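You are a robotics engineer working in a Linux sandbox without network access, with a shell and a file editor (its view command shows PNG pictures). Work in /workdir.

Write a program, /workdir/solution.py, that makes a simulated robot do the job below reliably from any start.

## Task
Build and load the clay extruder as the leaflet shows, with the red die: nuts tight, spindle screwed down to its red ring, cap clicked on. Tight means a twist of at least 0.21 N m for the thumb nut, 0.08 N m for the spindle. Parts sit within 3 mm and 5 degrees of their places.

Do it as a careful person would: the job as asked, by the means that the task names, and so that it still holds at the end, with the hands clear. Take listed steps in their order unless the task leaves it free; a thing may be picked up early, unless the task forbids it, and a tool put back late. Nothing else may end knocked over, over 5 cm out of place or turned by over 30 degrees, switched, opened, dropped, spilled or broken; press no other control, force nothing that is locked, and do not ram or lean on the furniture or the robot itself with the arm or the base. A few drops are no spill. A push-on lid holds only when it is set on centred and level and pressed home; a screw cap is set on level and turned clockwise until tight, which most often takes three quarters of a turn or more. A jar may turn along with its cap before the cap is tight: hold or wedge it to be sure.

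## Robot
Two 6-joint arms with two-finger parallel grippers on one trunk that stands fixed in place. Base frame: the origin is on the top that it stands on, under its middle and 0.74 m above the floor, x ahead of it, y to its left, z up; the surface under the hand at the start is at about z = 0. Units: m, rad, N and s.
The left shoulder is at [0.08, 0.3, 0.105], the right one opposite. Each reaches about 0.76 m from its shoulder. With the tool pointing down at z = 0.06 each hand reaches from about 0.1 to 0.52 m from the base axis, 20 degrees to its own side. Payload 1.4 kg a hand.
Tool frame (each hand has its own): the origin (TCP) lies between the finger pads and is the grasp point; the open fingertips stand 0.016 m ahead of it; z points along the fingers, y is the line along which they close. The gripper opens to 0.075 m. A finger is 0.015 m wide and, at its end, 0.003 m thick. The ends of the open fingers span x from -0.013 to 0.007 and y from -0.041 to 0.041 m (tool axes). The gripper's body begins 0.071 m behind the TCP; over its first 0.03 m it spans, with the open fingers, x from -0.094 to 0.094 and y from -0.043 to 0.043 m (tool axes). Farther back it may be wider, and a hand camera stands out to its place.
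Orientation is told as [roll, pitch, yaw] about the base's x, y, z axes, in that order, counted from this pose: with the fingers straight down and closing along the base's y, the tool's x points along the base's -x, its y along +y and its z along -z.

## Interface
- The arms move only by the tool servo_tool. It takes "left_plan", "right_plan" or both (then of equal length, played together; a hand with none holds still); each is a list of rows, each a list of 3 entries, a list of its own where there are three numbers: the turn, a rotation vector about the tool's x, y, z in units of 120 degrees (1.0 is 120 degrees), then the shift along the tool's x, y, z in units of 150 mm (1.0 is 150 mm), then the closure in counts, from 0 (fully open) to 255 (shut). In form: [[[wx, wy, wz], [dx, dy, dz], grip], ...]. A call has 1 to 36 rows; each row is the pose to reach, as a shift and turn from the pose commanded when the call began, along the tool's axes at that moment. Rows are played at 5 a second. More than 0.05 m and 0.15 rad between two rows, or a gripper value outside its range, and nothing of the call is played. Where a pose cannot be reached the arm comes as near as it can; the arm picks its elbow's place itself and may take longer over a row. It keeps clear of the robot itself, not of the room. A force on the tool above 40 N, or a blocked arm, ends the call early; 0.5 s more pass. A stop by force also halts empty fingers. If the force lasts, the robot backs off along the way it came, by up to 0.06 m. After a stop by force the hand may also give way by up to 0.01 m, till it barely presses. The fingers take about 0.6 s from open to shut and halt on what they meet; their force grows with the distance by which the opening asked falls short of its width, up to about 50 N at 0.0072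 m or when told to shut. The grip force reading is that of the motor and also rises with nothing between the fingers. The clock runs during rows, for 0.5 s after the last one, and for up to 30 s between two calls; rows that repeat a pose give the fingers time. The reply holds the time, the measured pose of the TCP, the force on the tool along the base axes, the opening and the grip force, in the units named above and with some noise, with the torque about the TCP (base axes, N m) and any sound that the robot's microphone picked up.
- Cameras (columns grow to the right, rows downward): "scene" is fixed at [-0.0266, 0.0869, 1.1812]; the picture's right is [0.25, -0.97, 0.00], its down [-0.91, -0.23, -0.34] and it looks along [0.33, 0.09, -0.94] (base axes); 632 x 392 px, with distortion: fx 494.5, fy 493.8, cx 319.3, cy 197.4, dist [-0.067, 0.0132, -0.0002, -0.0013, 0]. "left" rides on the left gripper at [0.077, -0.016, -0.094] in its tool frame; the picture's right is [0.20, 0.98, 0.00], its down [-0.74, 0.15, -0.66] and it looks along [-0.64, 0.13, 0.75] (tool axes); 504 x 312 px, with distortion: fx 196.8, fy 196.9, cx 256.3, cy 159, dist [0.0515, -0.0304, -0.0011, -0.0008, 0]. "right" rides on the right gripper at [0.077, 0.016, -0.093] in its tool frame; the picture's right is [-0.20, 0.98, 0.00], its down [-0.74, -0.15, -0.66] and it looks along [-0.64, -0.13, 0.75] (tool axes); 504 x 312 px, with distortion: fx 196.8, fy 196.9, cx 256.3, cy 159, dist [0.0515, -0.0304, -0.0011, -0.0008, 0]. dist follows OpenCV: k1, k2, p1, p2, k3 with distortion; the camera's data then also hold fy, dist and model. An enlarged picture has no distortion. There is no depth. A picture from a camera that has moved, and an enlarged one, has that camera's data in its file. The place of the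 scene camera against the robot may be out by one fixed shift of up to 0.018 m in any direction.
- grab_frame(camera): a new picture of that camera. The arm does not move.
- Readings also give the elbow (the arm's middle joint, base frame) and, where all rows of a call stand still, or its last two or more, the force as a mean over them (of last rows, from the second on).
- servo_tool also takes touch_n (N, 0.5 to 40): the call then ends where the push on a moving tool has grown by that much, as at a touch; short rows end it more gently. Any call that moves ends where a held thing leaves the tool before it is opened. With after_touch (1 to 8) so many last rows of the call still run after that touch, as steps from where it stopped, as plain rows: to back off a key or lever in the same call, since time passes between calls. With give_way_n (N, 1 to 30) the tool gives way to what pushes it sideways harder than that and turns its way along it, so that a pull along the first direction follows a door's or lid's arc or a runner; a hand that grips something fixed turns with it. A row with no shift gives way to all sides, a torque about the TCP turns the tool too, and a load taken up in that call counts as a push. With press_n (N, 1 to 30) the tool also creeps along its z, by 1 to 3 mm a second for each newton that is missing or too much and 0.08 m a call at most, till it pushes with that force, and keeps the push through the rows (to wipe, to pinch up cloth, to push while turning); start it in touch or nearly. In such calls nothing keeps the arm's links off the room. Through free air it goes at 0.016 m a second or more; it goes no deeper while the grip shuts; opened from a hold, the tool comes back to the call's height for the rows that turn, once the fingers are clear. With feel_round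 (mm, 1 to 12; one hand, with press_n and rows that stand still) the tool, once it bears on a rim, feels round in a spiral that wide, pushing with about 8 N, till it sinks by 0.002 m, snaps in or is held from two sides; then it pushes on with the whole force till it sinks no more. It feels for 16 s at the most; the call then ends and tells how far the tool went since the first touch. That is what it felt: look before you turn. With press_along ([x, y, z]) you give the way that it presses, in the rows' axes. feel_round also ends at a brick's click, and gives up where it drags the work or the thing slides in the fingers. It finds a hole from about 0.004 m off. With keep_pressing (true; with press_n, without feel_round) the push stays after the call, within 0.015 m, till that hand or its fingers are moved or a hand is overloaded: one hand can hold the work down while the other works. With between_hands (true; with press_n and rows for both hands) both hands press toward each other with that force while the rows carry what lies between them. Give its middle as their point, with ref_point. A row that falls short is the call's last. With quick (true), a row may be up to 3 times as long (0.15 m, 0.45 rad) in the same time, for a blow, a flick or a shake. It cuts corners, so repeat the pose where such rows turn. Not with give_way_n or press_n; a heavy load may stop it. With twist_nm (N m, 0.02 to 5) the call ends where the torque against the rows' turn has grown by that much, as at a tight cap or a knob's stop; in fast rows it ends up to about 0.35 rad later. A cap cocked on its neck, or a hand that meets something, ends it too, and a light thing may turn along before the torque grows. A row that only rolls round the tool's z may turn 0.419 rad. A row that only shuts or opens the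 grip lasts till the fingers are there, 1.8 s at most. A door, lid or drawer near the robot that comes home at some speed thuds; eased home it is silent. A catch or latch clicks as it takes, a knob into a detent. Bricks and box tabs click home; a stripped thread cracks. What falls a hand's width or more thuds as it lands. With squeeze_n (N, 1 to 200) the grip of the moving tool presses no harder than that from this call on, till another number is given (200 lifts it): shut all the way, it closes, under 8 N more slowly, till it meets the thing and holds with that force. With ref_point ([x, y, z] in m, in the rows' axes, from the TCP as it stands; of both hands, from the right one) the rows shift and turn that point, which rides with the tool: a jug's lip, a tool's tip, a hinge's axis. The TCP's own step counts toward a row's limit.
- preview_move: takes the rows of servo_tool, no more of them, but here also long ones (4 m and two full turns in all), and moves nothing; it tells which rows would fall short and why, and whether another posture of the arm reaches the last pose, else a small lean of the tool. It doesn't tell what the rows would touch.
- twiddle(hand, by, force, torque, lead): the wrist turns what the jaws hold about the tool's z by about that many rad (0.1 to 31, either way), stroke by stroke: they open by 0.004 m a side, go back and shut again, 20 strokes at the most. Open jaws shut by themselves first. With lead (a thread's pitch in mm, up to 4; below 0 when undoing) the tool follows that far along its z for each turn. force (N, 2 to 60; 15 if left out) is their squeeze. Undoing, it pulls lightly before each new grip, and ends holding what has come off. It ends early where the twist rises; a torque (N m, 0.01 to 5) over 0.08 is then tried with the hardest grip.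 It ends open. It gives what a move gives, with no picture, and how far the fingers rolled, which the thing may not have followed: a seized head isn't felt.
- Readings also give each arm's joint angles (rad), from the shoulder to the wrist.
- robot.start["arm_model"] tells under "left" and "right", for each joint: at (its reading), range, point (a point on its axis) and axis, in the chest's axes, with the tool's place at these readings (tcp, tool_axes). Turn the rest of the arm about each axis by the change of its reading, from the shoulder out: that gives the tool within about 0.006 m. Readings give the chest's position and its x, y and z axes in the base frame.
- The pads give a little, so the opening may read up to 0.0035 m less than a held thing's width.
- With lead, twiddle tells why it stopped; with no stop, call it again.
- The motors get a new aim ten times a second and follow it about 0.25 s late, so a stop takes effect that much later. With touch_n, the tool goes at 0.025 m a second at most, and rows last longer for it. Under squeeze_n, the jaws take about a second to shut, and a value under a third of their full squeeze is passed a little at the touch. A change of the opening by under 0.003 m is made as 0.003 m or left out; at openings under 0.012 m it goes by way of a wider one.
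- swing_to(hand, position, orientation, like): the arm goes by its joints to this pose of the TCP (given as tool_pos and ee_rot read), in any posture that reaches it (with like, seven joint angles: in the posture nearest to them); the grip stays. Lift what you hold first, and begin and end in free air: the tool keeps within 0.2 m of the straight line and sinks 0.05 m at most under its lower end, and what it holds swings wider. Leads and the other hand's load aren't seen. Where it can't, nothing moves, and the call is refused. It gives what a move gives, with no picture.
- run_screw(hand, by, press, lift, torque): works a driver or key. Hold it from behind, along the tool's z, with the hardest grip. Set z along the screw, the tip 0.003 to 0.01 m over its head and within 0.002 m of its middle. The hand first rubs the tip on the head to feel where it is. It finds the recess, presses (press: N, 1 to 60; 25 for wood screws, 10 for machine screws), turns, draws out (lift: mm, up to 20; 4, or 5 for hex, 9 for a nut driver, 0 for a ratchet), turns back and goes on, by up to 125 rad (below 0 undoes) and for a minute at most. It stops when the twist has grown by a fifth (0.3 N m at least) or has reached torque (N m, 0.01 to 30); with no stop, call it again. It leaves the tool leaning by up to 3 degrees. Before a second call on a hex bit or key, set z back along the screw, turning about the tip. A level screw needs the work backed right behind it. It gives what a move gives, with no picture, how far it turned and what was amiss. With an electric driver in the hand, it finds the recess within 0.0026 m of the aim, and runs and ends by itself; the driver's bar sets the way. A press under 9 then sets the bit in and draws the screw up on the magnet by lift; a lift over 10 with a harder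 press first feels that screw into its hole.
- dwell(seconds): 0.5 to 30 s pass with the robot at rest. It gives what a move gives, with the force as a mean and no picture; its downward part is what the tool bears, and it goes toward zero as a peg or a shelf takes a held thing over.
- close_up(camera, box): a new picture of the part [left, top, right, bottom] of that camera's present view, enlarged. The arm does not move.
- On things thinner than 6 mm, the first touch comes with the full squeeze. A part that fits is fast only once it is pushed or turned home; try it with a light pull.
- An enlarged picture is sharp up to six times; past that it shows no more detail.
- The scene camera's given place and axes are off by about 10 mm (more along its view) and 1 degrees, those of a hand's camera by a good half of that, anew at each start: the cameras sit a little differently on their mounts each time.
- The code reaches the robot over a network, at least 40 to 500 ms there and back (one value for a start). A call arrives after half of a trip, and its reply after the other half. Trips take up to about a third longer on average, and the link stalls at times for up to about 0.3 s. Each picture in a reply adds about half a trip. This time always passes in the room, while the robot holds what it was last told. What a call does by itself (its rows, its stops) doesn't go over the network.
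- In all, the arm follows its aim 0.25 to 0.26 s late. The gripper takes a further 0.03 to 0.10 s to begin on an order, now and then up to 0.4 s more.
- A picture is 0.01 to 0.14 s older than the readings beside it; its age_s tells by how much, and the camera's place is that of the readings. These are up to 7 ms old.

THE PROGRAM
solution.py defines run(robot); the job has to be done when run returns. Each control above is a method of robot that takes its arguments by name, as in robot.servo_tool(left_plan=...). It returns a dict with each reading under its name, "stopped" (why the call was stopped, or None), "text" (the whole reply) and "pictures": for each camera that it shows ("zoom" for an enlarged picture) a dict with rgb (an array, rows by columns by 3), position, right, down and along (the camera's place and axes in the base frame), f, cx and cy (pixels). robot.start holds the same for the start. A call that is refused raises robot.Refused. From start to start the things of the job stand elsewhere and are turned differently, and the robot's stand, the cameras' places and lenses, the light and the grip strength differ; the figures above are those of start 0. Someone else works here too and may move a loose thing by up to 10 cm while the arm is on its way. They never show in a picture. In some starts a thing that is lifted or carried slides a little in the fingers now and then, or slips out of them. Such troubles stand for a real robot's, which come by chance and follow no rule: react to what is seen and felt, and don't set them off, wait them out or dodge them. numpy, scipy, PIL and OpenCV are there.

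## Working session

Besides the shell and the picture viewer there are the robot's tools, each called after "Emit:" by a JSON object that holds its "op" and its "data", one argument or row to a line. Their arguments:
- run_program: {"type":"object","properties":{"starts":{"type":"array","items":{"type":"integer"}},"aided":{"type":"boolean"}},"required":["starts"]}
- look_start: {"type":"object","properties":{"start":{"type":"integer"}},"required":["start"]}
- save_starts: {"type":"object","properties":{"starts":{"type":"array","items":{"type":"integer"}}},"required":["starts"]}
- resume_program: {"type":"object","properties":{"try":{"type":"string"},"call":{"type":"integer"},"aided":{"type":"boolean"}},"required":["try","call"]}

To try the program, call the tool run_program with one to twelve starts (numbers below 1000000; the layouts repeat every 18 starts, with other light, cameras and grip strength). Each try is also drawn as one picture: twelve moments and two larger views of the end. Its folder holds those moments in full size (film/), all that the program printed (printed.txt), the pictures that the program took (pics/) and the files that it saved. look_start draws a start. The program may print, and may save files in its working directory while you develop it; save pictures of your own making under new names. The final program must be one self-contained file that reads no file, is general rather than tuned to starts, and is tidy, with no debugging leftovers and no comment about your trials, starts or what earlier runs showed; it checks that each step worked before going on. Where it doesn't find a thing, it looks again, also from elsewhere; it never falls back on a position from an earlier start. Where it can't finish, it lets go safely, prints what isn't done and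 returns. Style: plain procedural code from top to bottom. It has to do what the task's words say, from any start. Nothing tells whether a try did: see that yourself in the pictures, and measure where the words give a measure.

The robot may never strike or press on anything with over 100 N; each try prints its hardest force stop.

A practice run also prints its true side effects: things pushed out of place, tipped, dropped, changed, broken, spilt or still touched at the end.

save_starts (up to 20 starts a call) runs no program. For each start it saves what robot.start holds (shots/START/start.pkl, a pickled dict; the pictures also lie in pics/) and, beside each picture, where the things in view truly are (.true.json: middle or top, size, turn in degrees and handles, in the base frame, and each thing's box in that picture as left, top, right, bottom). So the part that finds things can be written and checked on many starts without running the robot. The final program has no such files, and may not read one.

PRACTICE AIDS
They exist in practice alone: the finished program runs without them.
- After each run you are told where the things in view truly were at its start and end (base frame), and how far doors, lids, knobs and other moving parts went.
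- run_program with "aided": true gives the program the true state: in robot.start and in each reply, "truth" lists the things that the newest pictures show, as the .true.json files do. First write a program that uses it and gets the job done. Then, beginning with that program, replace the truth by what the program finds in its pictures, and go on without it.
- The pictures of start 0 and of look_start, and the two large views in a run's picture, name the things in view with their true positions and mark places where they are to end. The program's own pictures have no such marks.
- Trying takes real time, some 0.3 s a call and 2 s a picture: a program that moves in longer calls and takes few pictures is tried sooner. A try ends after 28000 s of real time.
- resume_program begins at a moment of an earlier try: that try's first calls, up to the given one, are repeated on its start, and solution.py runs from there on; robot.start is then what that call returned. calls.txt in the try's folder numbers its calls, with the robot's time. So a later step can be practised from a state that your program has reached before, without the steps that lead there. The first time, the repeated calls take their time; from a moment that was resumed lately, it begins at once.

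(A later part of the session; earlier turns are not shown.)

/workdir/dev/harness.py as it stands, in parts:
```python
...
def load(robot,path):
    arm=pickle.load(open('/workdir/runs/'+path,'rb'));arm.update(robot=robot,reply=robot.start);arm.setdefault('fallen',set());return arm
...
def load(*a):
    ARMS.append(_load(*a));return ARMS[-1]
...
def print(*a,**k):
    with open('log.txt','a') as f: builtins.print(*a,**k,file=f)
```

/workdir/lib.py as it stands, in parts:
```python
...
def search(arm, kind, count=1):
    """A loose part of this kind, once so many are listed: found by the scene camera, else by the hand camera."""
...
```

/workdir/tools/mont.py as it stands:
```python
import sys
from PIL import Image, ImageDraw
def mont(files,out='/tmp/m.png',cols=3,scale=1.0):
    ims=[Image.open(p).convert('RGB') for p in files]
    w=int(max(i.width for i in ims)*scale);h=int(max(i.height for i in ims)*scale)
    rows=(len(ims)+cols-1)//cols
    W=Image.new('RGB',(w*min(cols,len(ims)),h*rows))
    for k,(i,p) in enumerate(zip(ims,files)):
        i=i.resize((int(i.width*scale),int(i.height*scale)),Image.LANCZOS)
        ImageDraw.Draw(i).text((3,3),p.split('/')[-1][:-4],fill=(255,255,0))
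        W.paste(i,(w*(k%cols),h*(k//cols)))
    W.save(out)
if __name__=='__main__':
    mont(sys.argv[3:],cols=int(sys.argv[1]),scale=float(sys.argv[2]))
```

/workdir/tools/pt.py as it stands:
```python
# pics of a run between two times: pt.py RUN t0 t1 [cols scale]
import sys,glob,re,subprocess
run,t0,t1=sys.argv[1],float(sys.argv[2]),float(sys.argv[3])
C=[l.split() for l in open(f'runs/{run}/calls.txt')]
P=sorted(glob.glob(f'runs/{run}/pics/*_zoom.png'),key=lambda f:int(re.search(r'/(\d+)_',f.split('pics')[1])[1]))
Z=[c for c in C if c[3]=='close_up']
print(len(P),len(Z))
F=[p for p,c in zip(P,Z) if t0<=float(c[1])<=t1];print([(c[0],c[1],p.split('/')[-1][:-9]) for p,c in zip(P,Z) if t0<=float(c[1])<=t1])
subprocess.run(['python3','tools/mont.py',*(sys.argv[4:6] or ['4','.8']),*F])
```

View /workdir/runs/073_start89/film.png

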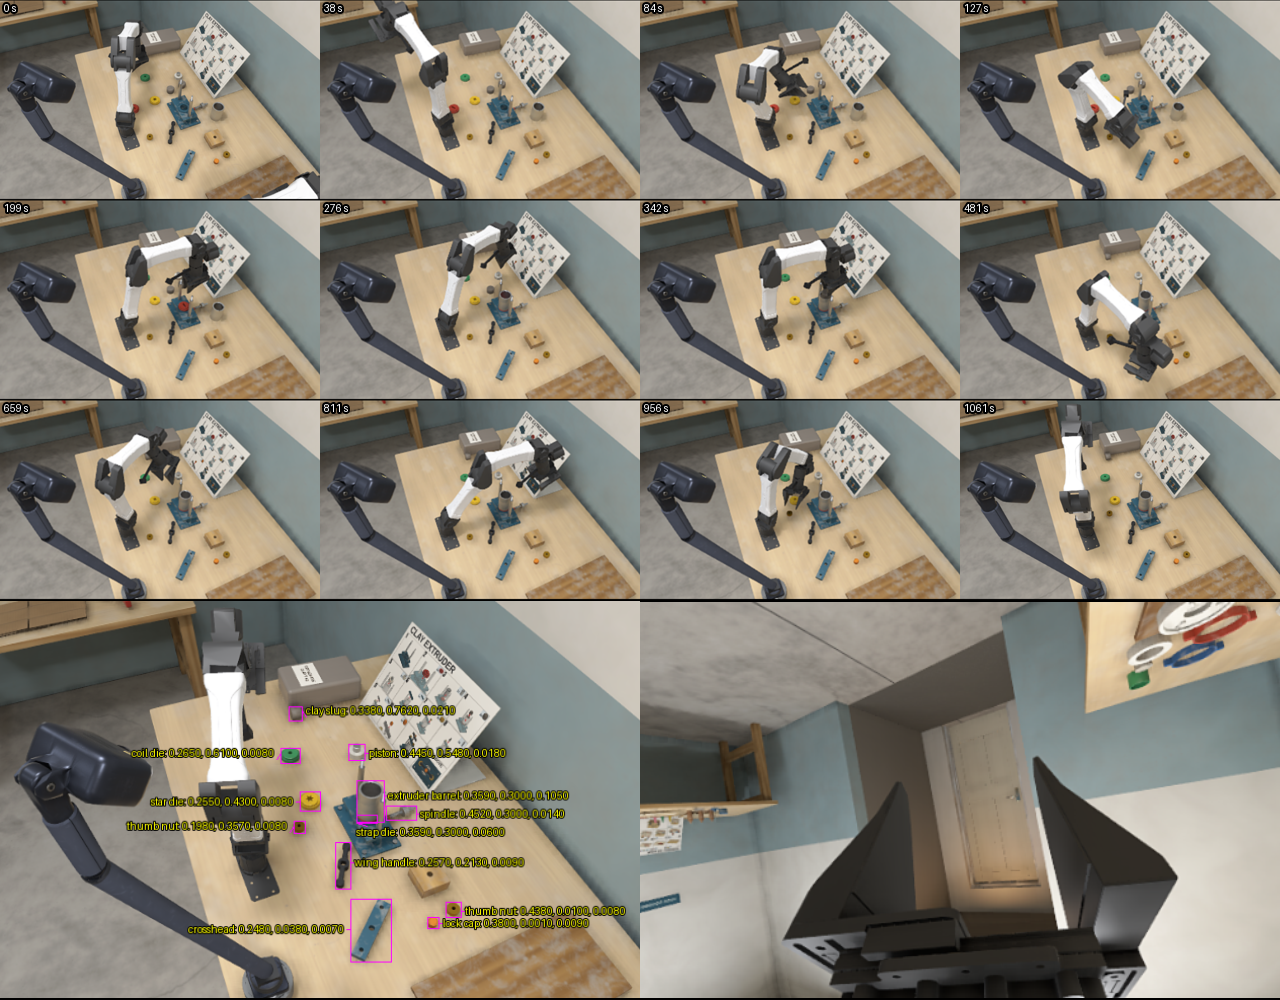

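```bash
cd /workdir && cat src/9_grasp.py && python3 tools/pt.py 073_start89 870 1061 6 .5 | cut -c1-900
```

```text
# ---------------------------------------------------------------- choosing how to hold a part

# width between the fingers, height of the contact and of the fingertips (mm); squeeze (N); leans that suit the seat (degrees)
GRIPS = dict(die=(45, 12.8, 9.3, 45, (-14, -12, -10)), barrel=(57, 80, 75, 45, range(4, 33, 4)),
             slug=(42, 24, 18, 4, range(0, 37, 4)), piston=(22, 27, 21, 30, range(0, 37, 4)),
             crosshead=(32, 7, 1.5, 45, range(-28, 29, 4)), nut=(30, 11, 4, 40, range(30, 43, 4)),
             spindle=(28, 65, 55, 45, range(44, 61, 4)),
             handle=(28, 12.5, 7.5, 40, range(32, 53, 4)), cap=(22, 10, 4, 40, range(28, 49, 4)))
GRIPS.update({'tipped barrel': (57, 48, 38, 45), 'tipped slug': (42, 17, 7, 4), 'tipped piston': (22, 27, 17, 30),
              'tipped nut': (30, 11, 3, 40), 'tipped cap': (22, 10, 3, 40)})
ALL_ROUND, BOTH_WAYS = np.radians(np.arange(-180, 180, 15)), np.array([0, np.pi])
# The directions in which the fingers may close on a part, on the table and at its seat, where they are not free.
TABLE_YAWS = dict(dict.fromkeys(TIPPED, np.add.outer(BOTH_WAYS, np.radians([0, -14, 14, -28, 28])).ravel()),
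                  spindle=np.add.outer(BOTH_WAYS, np.radians([0, -8, 8, -16, 16])).ravel(),
                  die=BOTH_WAYS, crosshead=BOTH_WAYS, handle=BOTH_WAYS)
SEAT_YAWS = dict(die=BOTH_WAYS, barrel=BOTH_WAYS, crosshead=BOTH_WAYS, handle=np.radians([-46, 46]))
# How far above its seat a part is still free, and how far above it the straight way down begins.
FREE = dict(die=(.007, .11), barrel=(.009, .03), slug=(.016, .031), piston=(.022, .034), crosshead=(.009, .012),
            nut=(.011, .022), spindle=(.008, .019), handle=(.032, .04), cap=(.012, .02))
ROOM = .012


def grip_pose(kind, yaw, lean):
    """The tool's pose on a part, in the part's frame, for one yaw or an array of them."""
    _, contact, tip = np.array(GRIPS[kind][:3]) / 1000
    overlap = contact - tip if kind in LYING else (contact - tip - .006 * abs(np.sin(lean))) / np.cos(lean)
    return shift(z=contact) @ spin(2, yaw) @ spin(1, -lean) @ DOWNWARD @ shift(z=overlap - .016)


def open_gap(kind):
    """The gap for going down over a part; at the die the fingertips are to land on the flange."""
    return GRIPS[kind][0] / 1000 + (.007 if kind == 'die' else .016)


def hover_back(kind):
    """How far back along its axis the tool stands to look at a part before it takes it."""
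    return .026 + (height_of(kind) - GRIPS[kind][2] / 1000 if kind not in LYING else .026)


def ease(arm, paths, gap, obstacles):
    """For paths of tool poses, how much room they leave in the worst place, up to ROOM; joint limits count too."""
    joints = joints_for(arm, paths)
    score = np.minimum(leeway(arm, joints).min(1) * .1 - .003, ROOM)
    reached = score > 0
    if reached.any():
        room = clearance(arm, joints[reached].reshape(-1, 6), tool_balls(arm, gap), obstacles, floor=-.008)
        score[reached] = np.minimum(score[reached], room.reshape(reached.sum(), -1).min(1))
    return score


def pick_ease(arm, kind, tools, obstacles):
    """The ease of taking a part with the tool at each of these poses."""
    back = hover_back(kind)
    paths = np.stack([tools @ shift(z=-back), tools @ shift(z=-back / 2), tools, shift(z=.028) @ tools], 1)
    return ease(arm, paths, open_gap(kind), obstacles) - .001 * abs(np.nan_to_num(joints_for(arm, tools)[:, 4:])).sum(1)


def best_pick(arm, thing, lean):
    """The easiest yaw at which to take a thing with this lean, after its ease."""
    kind = thing['kind']
    yaws = TABLE_YAWS.get(kind, ALL_ROUND)
    score = pick_ease(arm, kind, thing['pose'] @ grip_pose(kind, yaws, lean), in_the_way(arm, thing))
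    score -= .01 * abs(wrapped(yaws, np.pi)) * (kind in LYING)
    return score.max(), yaws[score.argmax()]


def best_seat(arm, thing, seat, lean):
    """The easiest yaw at which to bring a thing to its seat with this lean, after its ease."""
    kind, obstacles = thing['kind'], in_the_way(arm, thing)
    yaws = SEAT_YAWS.get(kind, ALL_ROUND)
    tools = seat @ grip_pose(kind, yaws, lean)
    paths = np.stack([shift(z=FREE[kind][0]) @ tools, shift(z=.004) @ tools], 1)
    score = ease(arm, paths, GRIPS[kind][0] / 1000 - .006, obstacles)
    score -= .002 * abs(np.nan_to_num(joints_for(arm, tools)[:, 4:])).sum(1)
    return score.max(), yaws[score.argmax()]


def choose_grip(arm, thing, seat):
    """The lean and yaw for taking a thing, and the yaw at its seat, that suit both places best. None if none does."""
    choices, leans = [], np.radians(GRIPS[thing['kind']][4])
    seats = [best_seat(arm, thing, seat, lean) for lean in leans]
    for lean, (giving, seat_yaw) in zip(leans, seats):
        taking, yaw = best_pick(arm, thing, lean)
        if taking > .002 and giving >= min(0, max(seats)[0]):
            choices.append((min(taking, giving) + .3 * max(taking, giving) - .004 * abs(lean), lean, yaw, seat_yaw))
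    return max(choices)[1:] if choices else None


def either_end_up(kind):
    """The turns that leave a part as it is: a tipped barrel or slug may be stood on either end."""
    flip = shift(z=height_of(kind)) @ spin(1, np.pi)
    return [np.eye(4), flip] if kind in ('tipped barrel', 'tipped slug') else [np.eye(4)]


def free_spots(arm, kind, but=None):
    """Poses on bare table, clear of the other things, at which a part may be laid down."""
    reach = norm(arm['bare'][:, :2] - arm['foot'][:2, 3], axis=1)
    spots, lying = arm['bare'][(reach > .15) & (reach < .46) & (arm['bare'][:, 0] > .04)], LYING.get(upright(kind), np.eye(4))
    bare = np.zeros(GRID.shape[:2], np.uint8)
    bare[cells_of(arm['bare'][:, :2])] = 1
    room = cv2.distanceTransform(cv2.dilate(bare, np.ones((11, 11))), cv2.DIST_L2, 3)[cells_of(spots[:, :2])] * CELL + .03
    room = np.min([room] + [distance_to(solids, pose, spots + [0, 0, .003]) for solids, pose in in_the_way(arm, but)], 0)
    room -= norm(apply(lying, corners(SHAPES[kind]))[:, :2], axis=1).max()
    spots = spots[room > min(.03, np.sort(room)[-10:].min() - 1e-6)]
    return np.array([shift(*spot) @ spin(2, yaw) @ lying @ flip for spot in arm['dice'].permutation(spots)[:40]
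                     for yaw in ALL_ROUND[::2] for flip in either_end_up(kind)])


def odd_grips(kind):
    """Tool poses on a part that serve to move it on the table, and by how much each is less good than a plain one."""
    places = [(0, TABLE_YAWS.get(kind, ALL_ROUND) if kind != 'die' else ALL_ROUND)]
    if kind == 'crosshead':
        places += [(x, BOTH_WAYS) for x in (-.036, -.018, .018, .036)]
    elif kind == 'handle':
        places += [(0, BOTH_WAYS + skew) for skew in (-.5, -.25, .25, .5)]
        places += [(x, BOTH_WAYS + skew) for x in (-.052, .052) for skew in (-.35, 0, .35)]
    leans = np.radians(np.arange(-48, 67, 6))
    if kind in LYING:
        leans = np.radians(np.outer([1, -1], np.arange(34, 59, 4) if kind in TIPPED else np.arange(46, 119, 6))).ravel()
    grips = [(flip @ shift(x) @ grip, .04 * abs(x) + .002 * abs(wrapped(yaw, np.pi)) * (kind in SYMMETRY)) for x, yaws in places
             for lean in leans for yaw, grip in zip(yaws, grip_pose(kind, yaws, lean)) for flip in either_end_up(kind)]
    if kind == 'spindle':  # by the faces of its collar, beside the shaft
        grips += [(shift(z=.065) @ spin(1, tilt) @ spin(2, lean) @ spin(1, np.pi / 2) @ spin(2, yaw) @ shift(z=-.0235), .005)
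                  for tilt in (0, .14) for lean in np.radians(np.arange(-54, 55, 9)) for yaw in BOTH_WAYS + np.pi / 2]
    return np.array([grip for grip, _ in grips]), np.array([cost for _, cost in grips])


def choose_detour(arm, thing, seat=None):
    """The ease of moving a thing, the grip, and a spot to lay it down at from which it can go to its seat, if one is given."""
    kind, obstacles = thing['kind'], in_the_way(arm, thing)
    (grips, costs), spots = odd_grips(kind), free_spots(arm, kind, thing)
    taking, retaking = pick_ease(arm, kind, thing['pose'] @ grips, obstacles), np.full(len(spots), ROOM)
    if seat is not None and kind not in TIPPED:
        seats = sorted(((best_seat(arm, thing, seat, lean)[0], lean) for lean in np.radians(GRIPS[kind][4])), reverse=True)
        retaking = np.max([np.minimum(giving + .004, pick_ease(arm, kind, spots @ grip_pose(kind, yaw, lean), obstacles))
                           for giving, lean in seats[:6:2] for yaw in BOTH_WAYS], 0)
    choices, order = [], np.argsort(costs - taking)
    for i in order[:20] if kind in TIPPED else order[:12:2]:
        laying = pick_ease(arm, kind, spots @ grips[i], obstacles)
        spot = np.minimum(laying, retaking).argmax()
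        worse, better = sorted([taking[i], min(laying[spot], retaking[spot])])
        choices.append((worse + .3 * better - costs[i], min(taking[i], laying[spot]), i, spot))
    _, room, i, spot = max(choices)
    return room, grips[i], spots[spot]


def choose_move(arm, thing, seat):
    """What to move, with which grip and where to, for a thing that cannot go straight to its seat: itself or a neighbour."""
    room, grip, spot = choose_detour(arm, thing, seat)
    if room < .003:
        neighbours = [(distance_to(SHAPES[other['kind']], other['pose'], middle_of(thing)), i, other)
                      for i, other in enumerate(loose(arm)) if other['kind'] in GRIPS and other is not thing]
        for _, _, other in sorted(neighbour for neighbour in neighbours if neighbour[0] < .08):
            aside = choose_detour(arm, other)
            if aside[0] > room + .002:
                return other, *aside[1:]
    if room < -.003:
        raise Setback(f'the {thing["kind"]} lies where the fingers cannot take it')
    return thing, grip, spot
585 585
[('750', '870.2', '801'), ('751', '871.0', '802'), ('752', '871.8', '803'), ('753', '872.6', '804'), ('756', '882.3', '807'), ('757', '883.2', '808'), ('758', '883.4', '809'), ('759', '883.7', '810'), ('760', '884.0', '811'), ('761', '885.0', '812'), ('762', '887.0', '813'), ('763', '887.2', '814'), ('764', '887.8', '815'), ('765', '888.4', '816'), ('766', '889.0', '817'), ('767', '890.3', '818'), ('768', '891.5', '819'), ('769', '892.6', '820'), ('772', '910.1', '824'), ('778', '918.6', '830'), ('784', '934.6', '836')]
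```

```bash
cd /workdir && cat src/6_find.py
```

```text
# ---------------------------------------------------------------- finding things on the table

COUNTS = {'stand': 1, 'leaflet': 1, 'die': 1, 'green die': 1, 'yellow die': 1, 'cap': 1, 'nut': 2, 'crosshead': 1, 'handle': 1,
          'block': 1, 'bag': 1, 'barrel': 1, 'piston': 1, 'slug': 2, 'spindle': 1}
BULKY = ('leaflet', 'bag')
LONG = ('crosshead', 'handle')  # their sides fit anywhere along them, so fits also start from these slides, with no turn
SLIDES = [(slide, 0) for slide in (-.01, .01, -.02, .02, -.03, .03)]
SEEN = .22  # the least quality of a measurement that counts
CELL = .0025
GRID = np.stack(np.meshgrid(np.arange(-.06, .8, CELL), np.arange(-1, 1, CELL), indexing='ij'), -1)


def cells_of(places):
    """The grid's indices at these places."""
    return tuple(np.moveaxis(np.clip(((places - GRID[0, 0]) / CELL).astype(int), 0, np.array(GRID.shape[:2]) - 1), -1, 0))


def camera_pose(arm, camera):
    return arm['scene'] if camera == 'scene' else tool_now(arm) @ mount_of(arm)


def look(arm, camera, points=None, margin=0.):
    """An enlarged view of these points and a margin in metres round them, or the whole view. None if out of sight."""
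    lens, pose = arm['lenses'][camera], camera_pose(arm, camera)
    size = np.array(np.shape(lens['rgb'])[1::-1])
    middle, half = size / 2, size / 2
    if points is not None:
        local = apply(inverse(pose), points)
        if local[:, 2].min() < .01:
            return None
        flat = np.clip(local[:, :2] / local[:, 2:], -1.4, 1.4)
        radial = np.polyval([*lens.get('dist', [0, 0])[1::-1], 1], (flat ** 2).sum(1, keepdims=True))
        flat = flat * radial * lens['f'] + [lens['cx'], lens['cy']]
        middle = (flat.min(0) + flat.max(0)) / 2
        if (middle < 0).any() or (middle > size).any():
            return None
        half = size / 2 * np.clip(((np.ptp(flat, axis=0) + 2 * margin * lens['f'] / local[:, 2].mean()) / size).max(), 1 / 6, 1)
        middle = np.clip(middle, half, size - half)
    box = np.r_[middle - half, middle + half].round().astype(int).tolist()
    return make_view(arm['robot'].close_up(camera=camera, box=box)['pictures']['zoom'], pose)


def likelihood(tints, colour):
    """How much these tints, counted from the table's, speak for a colour, 0 to 1."""
    table = np.exp(-.5 * ((tints / [.05, .06, .12]) ** 2).sum(-1))
    if colour == 'table':
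        return table / (table + .1)
    expected = TINTS[colour] - TINTS['table']
    chroma, lightness = .04 + .17 * norm(expected[:2]), .15 if colour in ('steel', 'mirror', 'brass') else .075
    own = np.exp(-.5 * (((tints - expected) / [chroma, chroma, lightness]) ** 2).sum(-1))
    return own / (own + table + .1)


def plan_view(view, height):
    """The view's tints laid on the grid at this height, counted from the table's; far off where nothing is seen."""
    flat = pixels(view, np.dstack([GRID, np.full(GRID.shape[:2], height)]))
    seen = ((flat > 0) & (flat < view['size'] - 1)).all(-1)
    tints = sample(view['tint'], np.clip(flat, -1, 9999))
    table = seen & (abs(GRID - [.35, 0]) < [.25, .6]).all(-1)
    return np.where(seen[..., None], tints - np.median(tints[table], 0) if table.any() else 9, 9)


def footprint(kind, pose):
    """The colours that a thing shows from above, cell by cell, and the height at which it shows most."""
    reach = int(norm(apply(pose, corners(SHAPES[kind]))[:, :2], axis=1).max() / CELL) + 6
    cells = np.stack(np.meshgrid(*[np.arange(-reach, reach + 1)] * 2, indexing='ij'), -1)
    above = dict(pose=shift(z=10) @ spin(0, np.pi), f=10 / CELL, centre=np.zeros(2))
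    depth, colour = first_hit(above, cells.reshape(-1, 2) * [1, -1], [(SHAPES[kind], pose)])
    return colour.reshape(cells.shape[:2]), 10 - np.median(depth[np.isfinite(depth)])


def candidates(view, kind, count, allowed, ground):
    """The likeliest poses of a kind of thing in the allowed cells: by its colours from above, with table or ground round it."""
    lying = LYING.get(kind, np.eye(4))
    colours, height = footprint(kind, lying)
    tints = plan_view(view, height)
    body = (colours != 'table').astype(np.uint8)
    masks = {name: colours == name for name in set(colours.ravel()) if (colours == name).sum() > 8}
    masks['table'] = cv2.dilate(body, np.ones((11, 11))) - cv2.dilate(body, np.ones((5, 5)))
    chances = {name: np.float32(likelihood(tints, name)) for name in masks}
    chances['table'] = np.maximum(chances['table'], ground * (1 - np.max(list(chances.values()), 0)))
    yaws, scores = np.arange(0, SYMMETRY.get(kind, .1), np.radians(10)), []
    for yaw in yaws:
        turn = cv2.getRotationMatrix2D((len(body) // 2,) * 2, np.degrees(yaw), 1)
        sums = {name: cv2.filter2D(chances[name], -1, cv2.warpAffine(np.float32(mask), turn, body.shape),
                                   borderType=cv2.BORDER_CONSTANT) for name, mask in masks.items()}
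        scores.append(sums.pop('table') / masks['table'].sum() * sum(sums.values()) / body.sum())
    best, found = np.max(scores, 0) * allowed, []
    while len(found) < count and best.max() > .12:
        cell = np.unravel_index(best.argmax(), best.shape)
        found.append(shift(*GRID[cell]) @ spin(2, yaws[np.argmax([score[cell] for score in scores])]) @ lying)
        best[norm(GRID - GRID[cell], axis=-1) < .025] = 0
    return found


def agreement(view, solids, pose, others=()):
    """How well a body's colours at this pose match the view, 0 to 1; NaN if it is mostly hidden."""
    flat = pixels(view, apply(pose, corners(solids)))
    room = .3 * np.ptp(flat, axis=0).max()
    low, high = np.maximum(flat.min(0) - room, 0), np.minimum(flat.max(0) + room, view['size'] - 1)
    spots = np.stack(np.meshgrid(*np.linspace(low, high, 40).T), -1).reshape(-1, 2)
    (depth, colour), (hiding, _) = first_hit(view, spots, [(solids, pose)]), first_hit(view, spots, others)
    own, table = (colour != 'table') & (depth < hiding), np.isinf(depth) & np.isinf(hiding)
    inside = ((flat > 0) & (flat < view['size'])).all(1).mean()
    if (depth < hiding).sum() * inside < .45 * np.isfinite(depth).sum() or min(own.sum(), table.sum()) < 10:
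        return np.nan
    tints = sample(view['tint'], spots[None])[0]
    strange = norm((tints - TINTS['table']) * [1, 1, .3], axis=1)
    tints = tints - np.median(tints[table & (strange <= np.median(strange[table]))], 0)
    return sum(likelihood(tints[own & (colour == name)], name).sum() for name in set(colour[own])) / own.sum()


def bodies(things, but=None):
    return [(SHAPES[thing['kind']], thing['pose']) for thing in things if thing is not but]


def in_view(arm, camera, but=None):
    """The bodies that may hide a thing from this camera or stand behind it."""
    known = bodies([thing for thing in arm['things'] if thing['kind'] not in BULKY], but)
    if camera != 'scene':
        return known + [(hand_shape(reading(arm, 'finger_gap')), tool_now(arm))]
    for side in [dict(arm, hand=hand, foot=foot_of(hand)) for hand in ('left', 'right')]:
        known += zip([*LINKS, hand_shape(reading(side, 'finger_gap'))], side['foot'] @ np.array(links(motors(side))))
    return known


def slot_along_y(view, pose):
    """The die's pose, turned so that its y axis runs along the slot: the darkest line across the boss."""
    poses = pose @ spin(2, np.radians(np.arange(-90, 90, 1.)))
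    line = [(x, y, .016) for x in (-.0015, 0, .0015) for y in np.linspace(-.012, .012, 25)]
    lightness = sample(view['smooth'], np.array([pixels(view, apply(turned, line)) for turned in poses])).mean((1, 2))
    return poses[gaussian_filter1d(lightness, 4, mode='wrap').argmin()]


def on_table(view, kind, pose, low=0., high=0.):
    """The pose made level and moved along the line of sight until the thing rests on a top between these heights."""
    lying, eye = LYING.get(kind, np.eye(4)), view['pose'][:3, 3]
    foot = pose @ inverse(lying)
    place = eye + (foot[:3, 3] - eye) * (eye[2] - np.clip(foot[2, 3], low, high)) / (eye[2] - foot[2, 3])
    return shift(*place) @ spin(2, heading(foot)) @ lying


def measure(arm, camera, kind, guess, doubt, listed=None, give=0.):
    """Fits a thing within doubt of the guess. Returns its pose and the quality: 0 to 1, or NaN if it is hidden.

    It is taken to rest on the table, whose height may be out by the give, unless it has fallen against another thing
    and fits clearly better raised or tilted.
    """
    shape, others, thing = SHAPES[kind], in_view(arm, camera, listed), dict(kind=kind, pose=guess)
    view = look(arm, camera, apply(guess, corners(shape)), doubt + .008)
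    if view is None:
        return guess, np.nan
    mirroring = kind == 'tipped barrel'  # its flank takes on the colours round it, so any edge counts, but most must fit
    view['lenient'] = float(mirroring)

    def fitted(start, height, tilt):
        spread = [doubt + .002, doubt + .002, height, tilt, tilt, .15 if kind in SYMMETRY else 1e-3]
        found = fit(view, shape, start, spread, others, search=doubt)
        found = fit(view, shape, found['pose'], spread, others, search=.003)
        if listed or kind == 'bag':
            found = fit(dict(view, lenient=.6), shape, found['pose'], spread, others)
        score = found['score'] ** (1 + mirroring) * min(1, found['count'] / 25)
        return found['pose'], score * agreement(view, shape, found['pose'], others)

    fits = []
    for slide, turn in [(0, 0)] + [(0, -.1), (0, .1)] * (kind in SYMMETRY) + SLIDES * (kind in LONG):
        start = nudged(on_table(view, kind, guess, -give, give) @ shift(slide), np.r_[0, 0, 0, 0, 0, turn], middle_of(thing))
        pose, quality = fitted(start, .015 if camera == 'scene' else .002, .01)
        fits.append((on_table(view, kind, pose, -give, give), quality))
        if not quality < .55:
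            break
    neighbours = [other for other in arm['things'] if other is not listed]
    if upright(kind) in arm['fallen'] and (covered([thing]) & covered(neighbours)).any():
        for start in [guess] + [on_table(view, kind, guess, top, top) for top in (.006, .016, .033, .05)]:
            pose, quality = fitted(start, .008, .2)
            if apply(pose, corners(shape))[:, 2].min() > -.004 and quality > SEEN + .15:
                fits.append((pose, quality - .15))
    pose, quality = max(fits, key=lambda found: np.nan_to_num(found[1], nan=SEEN))
    return slot_along_y(view, pose) if kind == 'die' else pose, quality


def covered(things):
    """The cells of the grid that these things cover."""
    taken = np.zeros(GRID.shape[:2], np.uint8)
    for solids, pose in bodies(things):
        cells = (apply(pose, corners(solids))[:, :2] - GRID[0, 0]) / CELL
        cv2.fillConvexPoly(taken, cv2.convexHull(np.int32(cells[:, ::-1])), 1)
    return taken > 0


def within_reach(arm, kind):
    """The cells, beside the robot's feet and mast, that are near enough to the shoulder on the stand's side to matter."""
    sides = [np.sign(thing['pose'][1, 3]) for thing in arm['things'] if thing['kind'] == 'stand'] or [-1, 1]
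    near = np.min([norm(GRID - [.06, .3 * side], axis=-1) for side in sides], 0) < (.76 if kind in BULKY else .66)
    return near & (abs(abs(GRID) - [.06, .3]) > [.04, .1]).any(-1) & (norm(GRID, axis=-1) > .055)


def find_leaflet(view, allowed):
    """Finds the leaning leaflet by its foot: an edge as long as its width, with white behind it and none before."""
    white = np.float32(likelihood(plan_view(view, 0), 'white') > .4)
    cells, yaws, scores = np.mgrid[-120:121, -120:121] * CELL, np.radians(np.arange(-30, 31, 2)), []
    for yaw in yaws:
        behind, along = np.tensordot(spin(2, -yaw)[:2, :2], cells, 1)
        edge = np.sign(behind) * (abs(behind) < .02) * np.where(abs(along) < .212, 1, -(abs(along) < .29).astype(int))
        face = (abs(behind - .11) < .03) & (abs(along) < .12)
        template = np.float32(edge * CELL ** 2 / (.02 * .424) + .5 * face / face.sum())
        scores.append(cv2.filter2D(white, -1, template) * allowed * (abs(GRID[..., 0] - .5) < .2))
    turn, *cell = np.unravel_index(np.argmax(scores), np.shape(scores))
    pose = shift(*GRID[tuple(cell)]) @ spin(2, yaws[turn]) @ spin(1, np.radians(35))
    return [dict(kind='leaflet', pose=pose)] if np.max(scores) > .9 else []


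def bare_table(view):
    """Points of the table that this view shows with nothing near them."""
    bare = cv2.blur(np.float32(likelihood(plan_view(view, 0), 'table') > .5), (28, 28))[::8, ::8] > .93
    return np.c_[GRID[::8, ::8][bare], np.zeros(bare.sum())]


def missing(arm):
    kinds = [upright(thing['kind']) for thing in arm['things']]
    return {kind: count - kinds.count(kind) for kind, count in COUNTS.items() if kinds.count(kind) < count}


def list_found(arm, thing):
    """Lists a thing in place of a doubted one. If it lies where that was missed, it is only hard to see there."""
    kind = upright(thing['kind'])
    arm['things'].append(thing)
    away = [norm((other['pose'] - thing['pose'])[:2, 3]) if upright(other['kind']) == kind else np.inf
            for other in arm['doubted']]
    thing['faint'] = min(away, default=np.inf) < .012
    arm['doubted'] = [other for other, distance in zip(arm['doubted'], away)
                      if np.isinf(distance) or (kind in missing(arm) and distance > .03)]


def pick_out(arm, camera, view, kind, count):
    """Lists up to so many things of a kind that this view shows. A fallen one may lie on its side, or on another thing."""
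    cover, found = covered(arm['things']), []
    ways = [(kind, ~cover, False)]
    if kind in arm['fallen']:
        ways += [(tipped, ~cover, False) for tipped in TIPPED if upright(tipped) == kind] + [(kind, cover, cover)]
    for way, cells, ground in ways:
        fits = []
        for guess in candidates(view, way, count + 3, cells & within_reach(arm, kind), ground):
            fits.append(measure(arm, camera, way, guess, .03 if way in ('stand', 'bag', 'tipped barrel') else .01))
            if sum(quality > .45 for _, quality in fits) >= count:
                break
        found += [(quality - .1 * (way in TIPPED), dict(kind=way, pose=pose)) for pose, quality in fits if quality > SEEN]
    for _, thing in sorted(found, key=lambda item: -item[0]):
        apart = all(distance_to(solids, pose, middle_of(thing)) > .003 for solids, pose in bodies(arm['things']))
        if apart and kind in missing(arm):
            list_found(arm, thing)


def scan(arm, camera):
    """Adds to the list of things those that are missing from it and that this camera shows now."""
    view = look(arm, camera)
    if camera == 'scene':
        arm['bare'] = np.vstack([arm['bare'], bare_table(view)])
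    for kind, count in missing(arm).items():
        if kind != 'leaflet':
            pick_out(arm, camera, view, kind, count)
        elif camera == 'scene':
            arm['things'] += find_leaflet(view, within_reach(arm, kind))
```

```bash
cd /workdir && P=runs/073_start89/pics; python3 tools/mont.py 4 .62 $P/807_zoom.png $P/808_zoom.png $P/812_zoom.png $P/817_zoom.png $P/820_zoom.png $P/824_zoom.png $P/830_zoom.png $P/836_zoom.png; sed -n 380,473p runs/073_start89/calls.txt | grep -v close_up | awk '{printf "%s:%s:%s  ",$1,$2,$4} END{print ""}'
```

```text
386:492.0:servo_tool  387:493.1:servo_tool  402:503.2:servo_tool  403:504.4:servo_tool  419:519.6:servo_tool  420:520.8:servo_tool  436:534.7:servo_tool  437:536.0:servo_tool  443:544.3:servo_tool  444:545.5:servo_tool  458:562.6:servo_tool  459:563.8:servo_tool  473:582.6:servo_tool  
```

View /tmp/m.png

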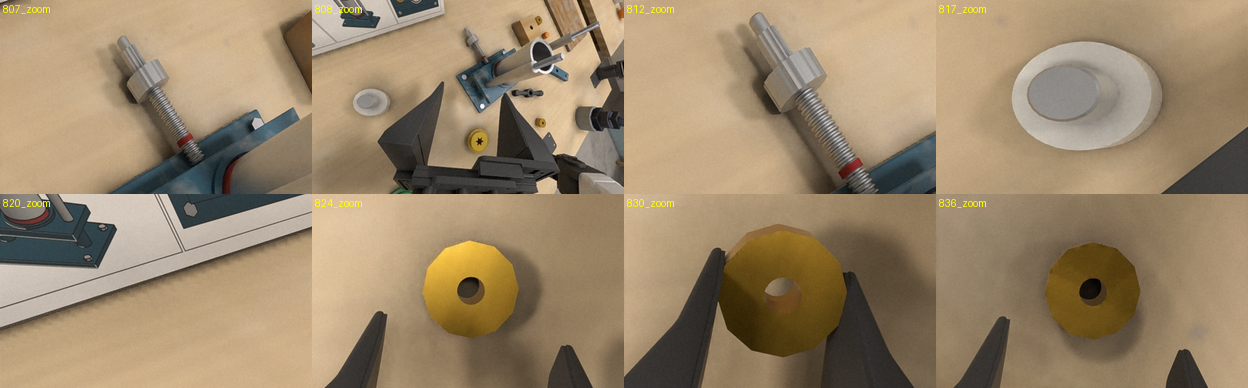

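```bash
cd /workdir && sed -n 270,390p runs/073_start89/calls.txt | awk '{printf "%s:%s:%s ",$1,$2,substr($4,1,2)} END{print ""}'; python3 - <<'E'
import glob,json,re
import numpy as np
P=sorted(glob.glob('runs/073_start89/pics/*_zoom.json'),key=lambda f:int(re.search(r'/(\d+)_',f.split('pics')[1])[1]))
Z=[l.split() for l in open('runs/073_start89/calls.txt') if 'close_up' in l]
for p,c in zip(P,Z):
    j=json.load(open(p))
    if float(c[1])>380 and j['f']<1300*.9 and (j['f']<500 or j['position'][2]>1): print(c[0],c[1],p.split('/')[-1][:-10],round(j['f']),np.round(j['position'],2),np.round(j['along'],2))
E
```

```text
270:357.4:cl 271:358.0:cl 272:358.5:cl 273:364.2:se 274:364.3:cl 275:365.0:cl 276:366.1:cl 277:367.2:cl 278:368.2:cl 279:369.4:cl 280:370.2:cl 281:370.5:cl 282:371.4:cl 283:373.2:cl 284:374.4:cl 285:375.5:cl 286:376.0:cl 287:376.6:cl 288:377.4:cl 289:378.2:cl 290:379.1:cl 291:384.2:se 292:384.3:cl 293:384.5:cl 294:385.3:cl 295:386.3:cl 296:387.1:cl 297:389.1:cl 298:390.1:cl 299:391.2:cl 300:391.7:cl 301:392.9:cl 302:393.6:cl 303:394.4:cl 304:395.3:cl 305:402.0:se 306:403.4:se 307:403.5:cl 308:404.4:cl 309:404.7:cl 310:405.0:cl 311:405.1:cl 312:406.1:cl 313:408.1:cl 314:408.6:cl 315:408.8:cl 316:410.0:cl 317:411.5:cl 318:412.1:cl 319:413.3:cl 320:414.3:cl 321:419.1:se 322:420.3:se 323:420.4:cl 324:420.9:cl 325:421.2:cl 326:421.4:cl 327:422.5:cl 328:423.4:cl 329:423.6:cl 330:425.6:cl 331:426.9:cl 332:428.0:cl 333:428.5:cl 334:429.1:cl 335:430.2:cl 336:431.1:cl 337:432.0:cl 338:437.8:se 339:438.9:se 340:439.0:cl 341:439.3:cl 342:439.6:cl 343:440.0:cl 344:440.2:cl 345:441.3:cl 346:442.2:cl 347:442.5:cl 348:444.6:cl 349:446.1:cl 350:447.3:cl 351:448.8:cl 352:449.5:cl 353:450.6:cl 354:451.6:cl 355:452.7:cl 356:459.5:se 357:460.7:se 358:460.8:cl 359:461.2:cl 360:461.4:cl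 361:462.5:cl 362:462.8:cl 363:464.0:cl 364:465.4:cl 365:466.9:cl 366:467.5:cl 367:468.1:cl 368:469.8:cl 369:470.7:cl 370:471.8:cl 371:472.9:cl 372:481.2:se 373:482.4:se 374:482.4:cl 375:482.9:cl 376:483.1:cl 377:483.4:cl 378:483.6:cl 379:483.9:cl 380:485.3:cl 381:485.9:cl 382:486.4:cl 383:487.0:cl 384:487.7:cl 385:488.8:cl 386:492.0:se 387:493.1:se 388:493.2:cl 389:493.5:cl 390:494.0:cl 
292 384.3 328 466 [-0.06 -0.38  1.04] [ 0.24  0.59 -0.77]
308 404.4 344 178 [0.38 0.42 0.27] [ 0.06  0.04 -1.  ]
325 421.2 362 178 [0.26 0.43 0.23] [ 0.5   0.49 -0.71]
343 440.0 381 178 [0.25 0.12 0.22] [ 0.79 -0.23 -0.57]
359 461.2 398 178 [0.14 0.53 0.24] [ 0.06  0.7  -0.71]
375 482.9 415 178 [0.12 0.07 0.23] [ 0.49 -0.53 -0.7 ]
391 494.4 431 178 [0.11 0.21 0.25] [ 0.48 -0.43 -0.77]
406 507.8 446 178 [0.09 0.27 0.23] [ 0.73  0.03 -0.68]
423 521.6 464 178 [0.15 0.4  0.24] [ 0.25  0.61 -0.75]
438 536.0 480 493 [0.28 0.59 0.23] [ 0.51  0.77 -0.38]
439 536.8 481 178 [0.28 0.59 0.23] [ 0.51  0.77 -0.38]
445 545.5 487 178 [0.41 0.45 0.19] [ 0.87  0.31 -0.39]
460 563.8 503 178 [0.44 0.26 0.24] [ 0.78  0.49 -0.39]
475 583.9 518 178 [0.42 0.12 0.19] [ 0.71 -0.58 -0.39]
483 591.3 526 178 [ 0.26 -0.01  0.21] [ 0.6  -0.64 -0.47]
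492 599.6 536 178 [ 0.08 -0.19  0.23] [ 0.58 -0.63 -0.51]
501 604.3 545 178 [ 0.08 -0.19  0.23] [ 0.58 -0.63 -0.51]
512 619.9 556 466 [-0.06 -0.38  1.04] [ 0.24  0.59 -0.77]
526 634.5 571 466 [-0.06 -0.38  1.04] [ 0.24  0.59 -0.77]
542 649.8 587 178 [0.19 0.35 0.25] [ 0.86  0.24 -0.44]
558 664.2 604 178 [0.29 0.4  0.23] [ 0.54  0.52 -0.66]
574 681.3 620 405 [0.25 0.17 0.24] [ 0.6  -0.28 -0.75]
576 682.0 622 178 [0.25 0.17 0.24] [ 0.6  -0.28 -0.75]
592 704.1 639 178 [0.14 0.53 0.22] [ 0.21  0.74 -0.64]
607 723.0 654 440 [0.12 0.04 0.24] [ 0.25 -0.66 -0.71]
608 723.4 655 178 [0.12 0.04 0.24] [ 0.25 -0.66 -0.71]
622 733.9 670 178 [0.13 0.22 0.23] [ 0.47 -0.51 -0.72]
638 746.3 686 178 [0.15 0.27 0.24] [ 0.64  0.03 -0.77]
654 761.4 702 178 [0.13 0.37 0.24] [ 0.28  0.65 -0.7 ]
669 776.5 718 477 [0.31 0.59 0.2 ] [ 0.56  0.7  -0.44]
670 777.3 719 178 [0.31 0.59 0.2 ] [ 0.56  0.7  -0.44]
676 785.9 725 178 [0.41 0.41 0.21] [ 0.82  0.44 -0.37]
686 798.7 735 178 [0.42 0.27 0.22] [ 0.88  0.22 -0.43]
701 818.0 751 178 [0.39 0.07 0.2 ] [ 0.88 -0.17 -0.44]
714 829.0 764 178 [ 0.25 -0.04  0.2 ] [ 0.71 -0.52 -0.48]
719 832.7 769 178 [ 0.25 -0.04  0.2 ] [ 0.71 -0.52 -0.48]
727 845.5 777 466 [-0.06 -0.38  1.04] [ 0.24  0.59 -0.77]
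741 861.5 792 466 [-0.06 -0.38  1.04] [ 0.24  0.59 -0.77]
757 883.2 808 178 [0.39 0.48 0.26] [-0.16 -0.39 -0.91]
```

```bash
cd /workdir && P=runs/073_start89/pics; python3 tools/mont.py 2 1 $P/328_zoom.png $P/481_zoom.png $P/777_zoom.png $P/719_zoom.png; python3 - <<'E'
from PIL import Image
print(Image.open('/tmp/m.png').size)
E
```

```text
(1264, 778)
```

View /tmp/m.png

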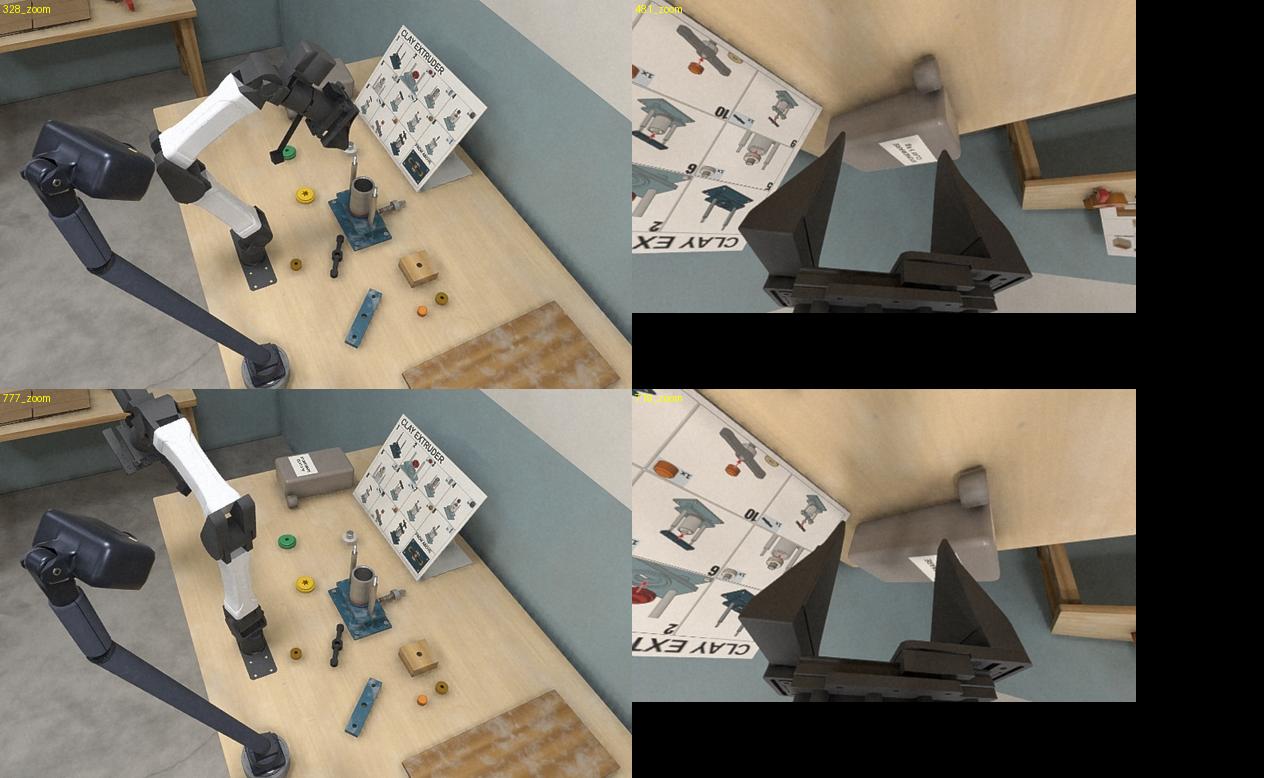

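```bash
cd /workdir && awk '{printf "%s:%s:%s ",$1,int($2),substr($4,1,2)} END{print ""}' runs/073_start84/calls.txt | tr ' ' '\n' | grep -n sw | tr '\n' ' '; cat dev/t1.py; cat dev/log.py | head -70
```

```text
1:1:1:sw 2:2:2:sw 251:251:383:sw 514:514:970:sw 518:518:979:sw 523:523:989:sw 528:528:999:sw 533:533:1008:sw 651:651:1385:sw 656:656:1394:sw 661:661:1407:sw 666:666:1416:sw 670:670:1425:sw _attempt=attempt
def attempt(arm,step,*a):
    def logged(arm):
        try: return step(arm)
        except Setback:
            print('  at',' < '.join(f.name for f in traceback.extract_tb(sys.exc_info()[2])[:0:-1] if f.name!='new'),'t',arm['reply']['time']);raise
    print('#',step.__name__,arm['reply']['time']);r=_attempt(arm,logged,*a)
    N.append(1);pickle.dump({k:v for k,v in arm.items() if k!='robot'},open('state_%02d.pkl'%len(N),'wb'));return r
N=[]
import sys
run=guarded(run)
def _wrap(name,after):
    old=globals()[name]
    def new(*a,**k):
        t=a[0]['reply']['time'];r=old(*a,**k);after(r,t,*a,**k);return r
    globals()[name]=new
def _truth(arm,kind,cam=None):
    names=dict(die='strap die',barrel='extruder barrel',slug='clay slug',handle='wing handle',nut='thumb nut',cap='lock cap')
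    return [(t['centre'],t['yaw'],t['tilt']) for t in LAST.get('truth',[]) if t['name']==names.get(kind,kind)]
LAST={};FITS=[]
_look=look
def look(arm,camera,*a,**k):
    r=arm['robot'];old=r.close_up
    class P:
        def close_up(s,**k):
            z=old(**k);LAST.clear();LAST.update(z);return z
    v=_look(dict(arm,robot=P()),camera,*a,**k);LAST['view']=v;return v
def _pic(f,tag):
    v=LAST['view'];im=np.ascontiguousarray(v['smooth'].astype(np.uint8))
    if 'points' in f:
        for p,g in zip(pixels(v,apply(f['pose'],f['points'])),f['good']): cv2.circle(im,tuple(int(round(x)) for x in p),1,(0,255,0) if g else (255,0,255),-1)
    cv2.imwrite('fit_%03d_%s.png'%(len(FITS),tag),im[:,:,::-1]);FITS.append(1)
_fit=fit;RECENT=[]
def fit(view,*a,**k):
    r=_fit(view,*a,**k);RECENT.append((view,r));del RECENT[:-30];return r
def _mh(f,t,arm):
    fs=[r for v,r in RECENT if v.get('lenient') and v['smooth'] is LAST['view']['smooth']];f=max(fs,key=lambda r:r['score']+.08*(r is fs[0]))
    h=arm['held'];P=h['pose'];c=apply(P,[0,0,GRIPS[h['kind']][1]/1000])*1e3
    print('  held %.0f'%t,h['kind'],'gap %.1f'%(reading(arm,'finger_gap')*1e3),'fit %.2f/%d'%(f['score'],f['count']),c,'lean %.1f side %.1f'%(np.degrees(np.arctan2(-P[0,2],-P[2,2])),np.degrees(P[1,2])),_truth(arm,h['kind'])[:1] or '');_pic(f,h['kind'])
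_wrap('measure_held',_mh)
def _ss(r,t,arm,guide,point): f=RECENT[-1][1];print('  guide',guide['kind'],r*1e3,'%.2f/%d'%(f['score'],f['count']));_pic(f,'guide')
_wrap('seen_shift',_ss)
_wrap('grasp',lambda r,t,arm,th,g:print('  grasp %.0f'%t,th['kind'],r,'lean %.0f'%np.degrees(np.arccos(-g[2,2])),mm(th['pose']),'at %.0f yaw %.0f'%(1e3*apply(g,[0,0,.011])[0],np.degrees(np.arctan2(-g[0,1],g[1,1]))),'FAINT'*bool(th.get('faint')),'gap %.1f'%(reading(arm,'finger_gap')*1e3)))
_wrap('choose_detour',lambda r,t,arm,th,*a:print('  detour',th['kind'],'room %.1f'%(r[0]*1e3),'lean %.0f'%np.degrees(np.arccos(-r[1][2,2])),mm(r[2])))
_ih=is_holding
def is_holding(arm):
    r=_ih(arm)
    if not r: print('  NOT HOLDING',arm['held']['kind'],reading(arm,'finger_gap'))
    return r
_wrap('lay_down',lambda r,t,arm,g:print('  laid',mm(g)))
_wrap('check',lambda r,t,arm,th,*d:r or print('  not seen',th['kind'],'kept' if any(x is th for x in arm['things']) else 'FORGOTTEN'))
_lower=lower
def lower(arm,goal):
    global glide
    old=glide;out=[]
    def glide(a,g,*p,**k):
        out.append('%s'%off(tool_now(a),goal)[:3]);r=old(a,g,*p,**k);out.append('>%.0f'%((g-goal)[2,3]*1e3)+(' '+r if r else ''));return r
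    try: return _lower(arm,goal)
    finally:
        glide=old;sg=(goal@arm['held']['pose']-goal@mount_of(arm))[:3,3] if arm['held'] else [1,0]
        print('  lower',arm['held'] and arm['held']['kind'],'n=%d'%sum(o.startswith('>%.0f'%(FREE[arm['held']['kind']][0]*1e3)) for o in out),'sight',apply(spin(2,-np.arctan2(sg[1],sg[0])),off(tool_now(arm),goal)[:3]),' '.join(out[2:40]),off(tool_now(arm),goal),reading(arm,'wrist_force'))
def _in(f,t,arm,thing,seat): kind=thing['kind'];print('  inspect',kind,off(f['pose'],seat),'%.2f/%d'%(f['score'],f['count']),_truth(arm,kind));_pic(f,'in_'+kind)
_wrap('inspect',_in)
_wrap('bore_lightness',lambda r,t,arm:print('  bore %.2f'%r))
def _st(r,t,arm,thread):
    print('%.0f%s'%(np.degrees(r[0]),'' if not r[1] else '!' if 'torque' in r[1] else '~' if 'left the' in r[1] else r[1]),end=' ')
    if 'truth' in arm['robot'].start:
        tq=reading(arm,'torque');look(arm,arm['hand'])
        T=sorted(_truth(arm,thread['kind']),key=lambda x:norm(np.array(x[0])-thread['pose'][:3,3]))[:1]
        with open('strokes.txt','a') as f: builtins.print(thread['kind'],'%.0f'%np.degrees(r[0]),(r[1] or '')[-90:].replace(' ','_') or '-',tq[2],*(T[0] if T else ['none']),file=f)
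_wrap('stroke',_st)
_wrap('is_tight',lambda r,t,arm,th:print('[%s %.2f %.0f]'%(r,reading(arm,'torque')[2],np.degrees(th['yaws'][0]-heading(tool_now(arm)@inverse(th['grip'])))),end=' '))
_measure=measure
def measure(arm,camera,kind,guess,doubt,listed=None,give=0.):
    r=_measure(arm,camera,kind,guess,doubt,listed,give)
    if upright(kind) in arm['fallen'] and r[1]>.1: print('  fallen %.0f'%arm['reply']['time'],camera,kind,'listed'*bool(listed),'%.2f'%r[1],(middle_of(dict(kind=kind,pose=r[0]))*1e3).round(),'tilt %.0f'%np.degrees(np.arccos(np.clip(r[0][2,2],-1,1))),_truth(arm,upright(kind)) or '')
    if listed:
        with open('checks.txt','a') as f: builtins.print('%.0f'%arm['reply']['time'],kind.replace(' ','_'),doubt,'%.2f'%r[1],*off(r[0],guess)[:3],file=f)
        if r[1]<.3 and LAST.get('view'):
            p,n,_=outline(LAST['view'],SHAPES[kind],r[0],[]);_pic(dict(pose=r[0],points=p,good=np.ones(len(p))),'check_%s_%02d'%(kind[:5],100*r[1]))
    return r
```

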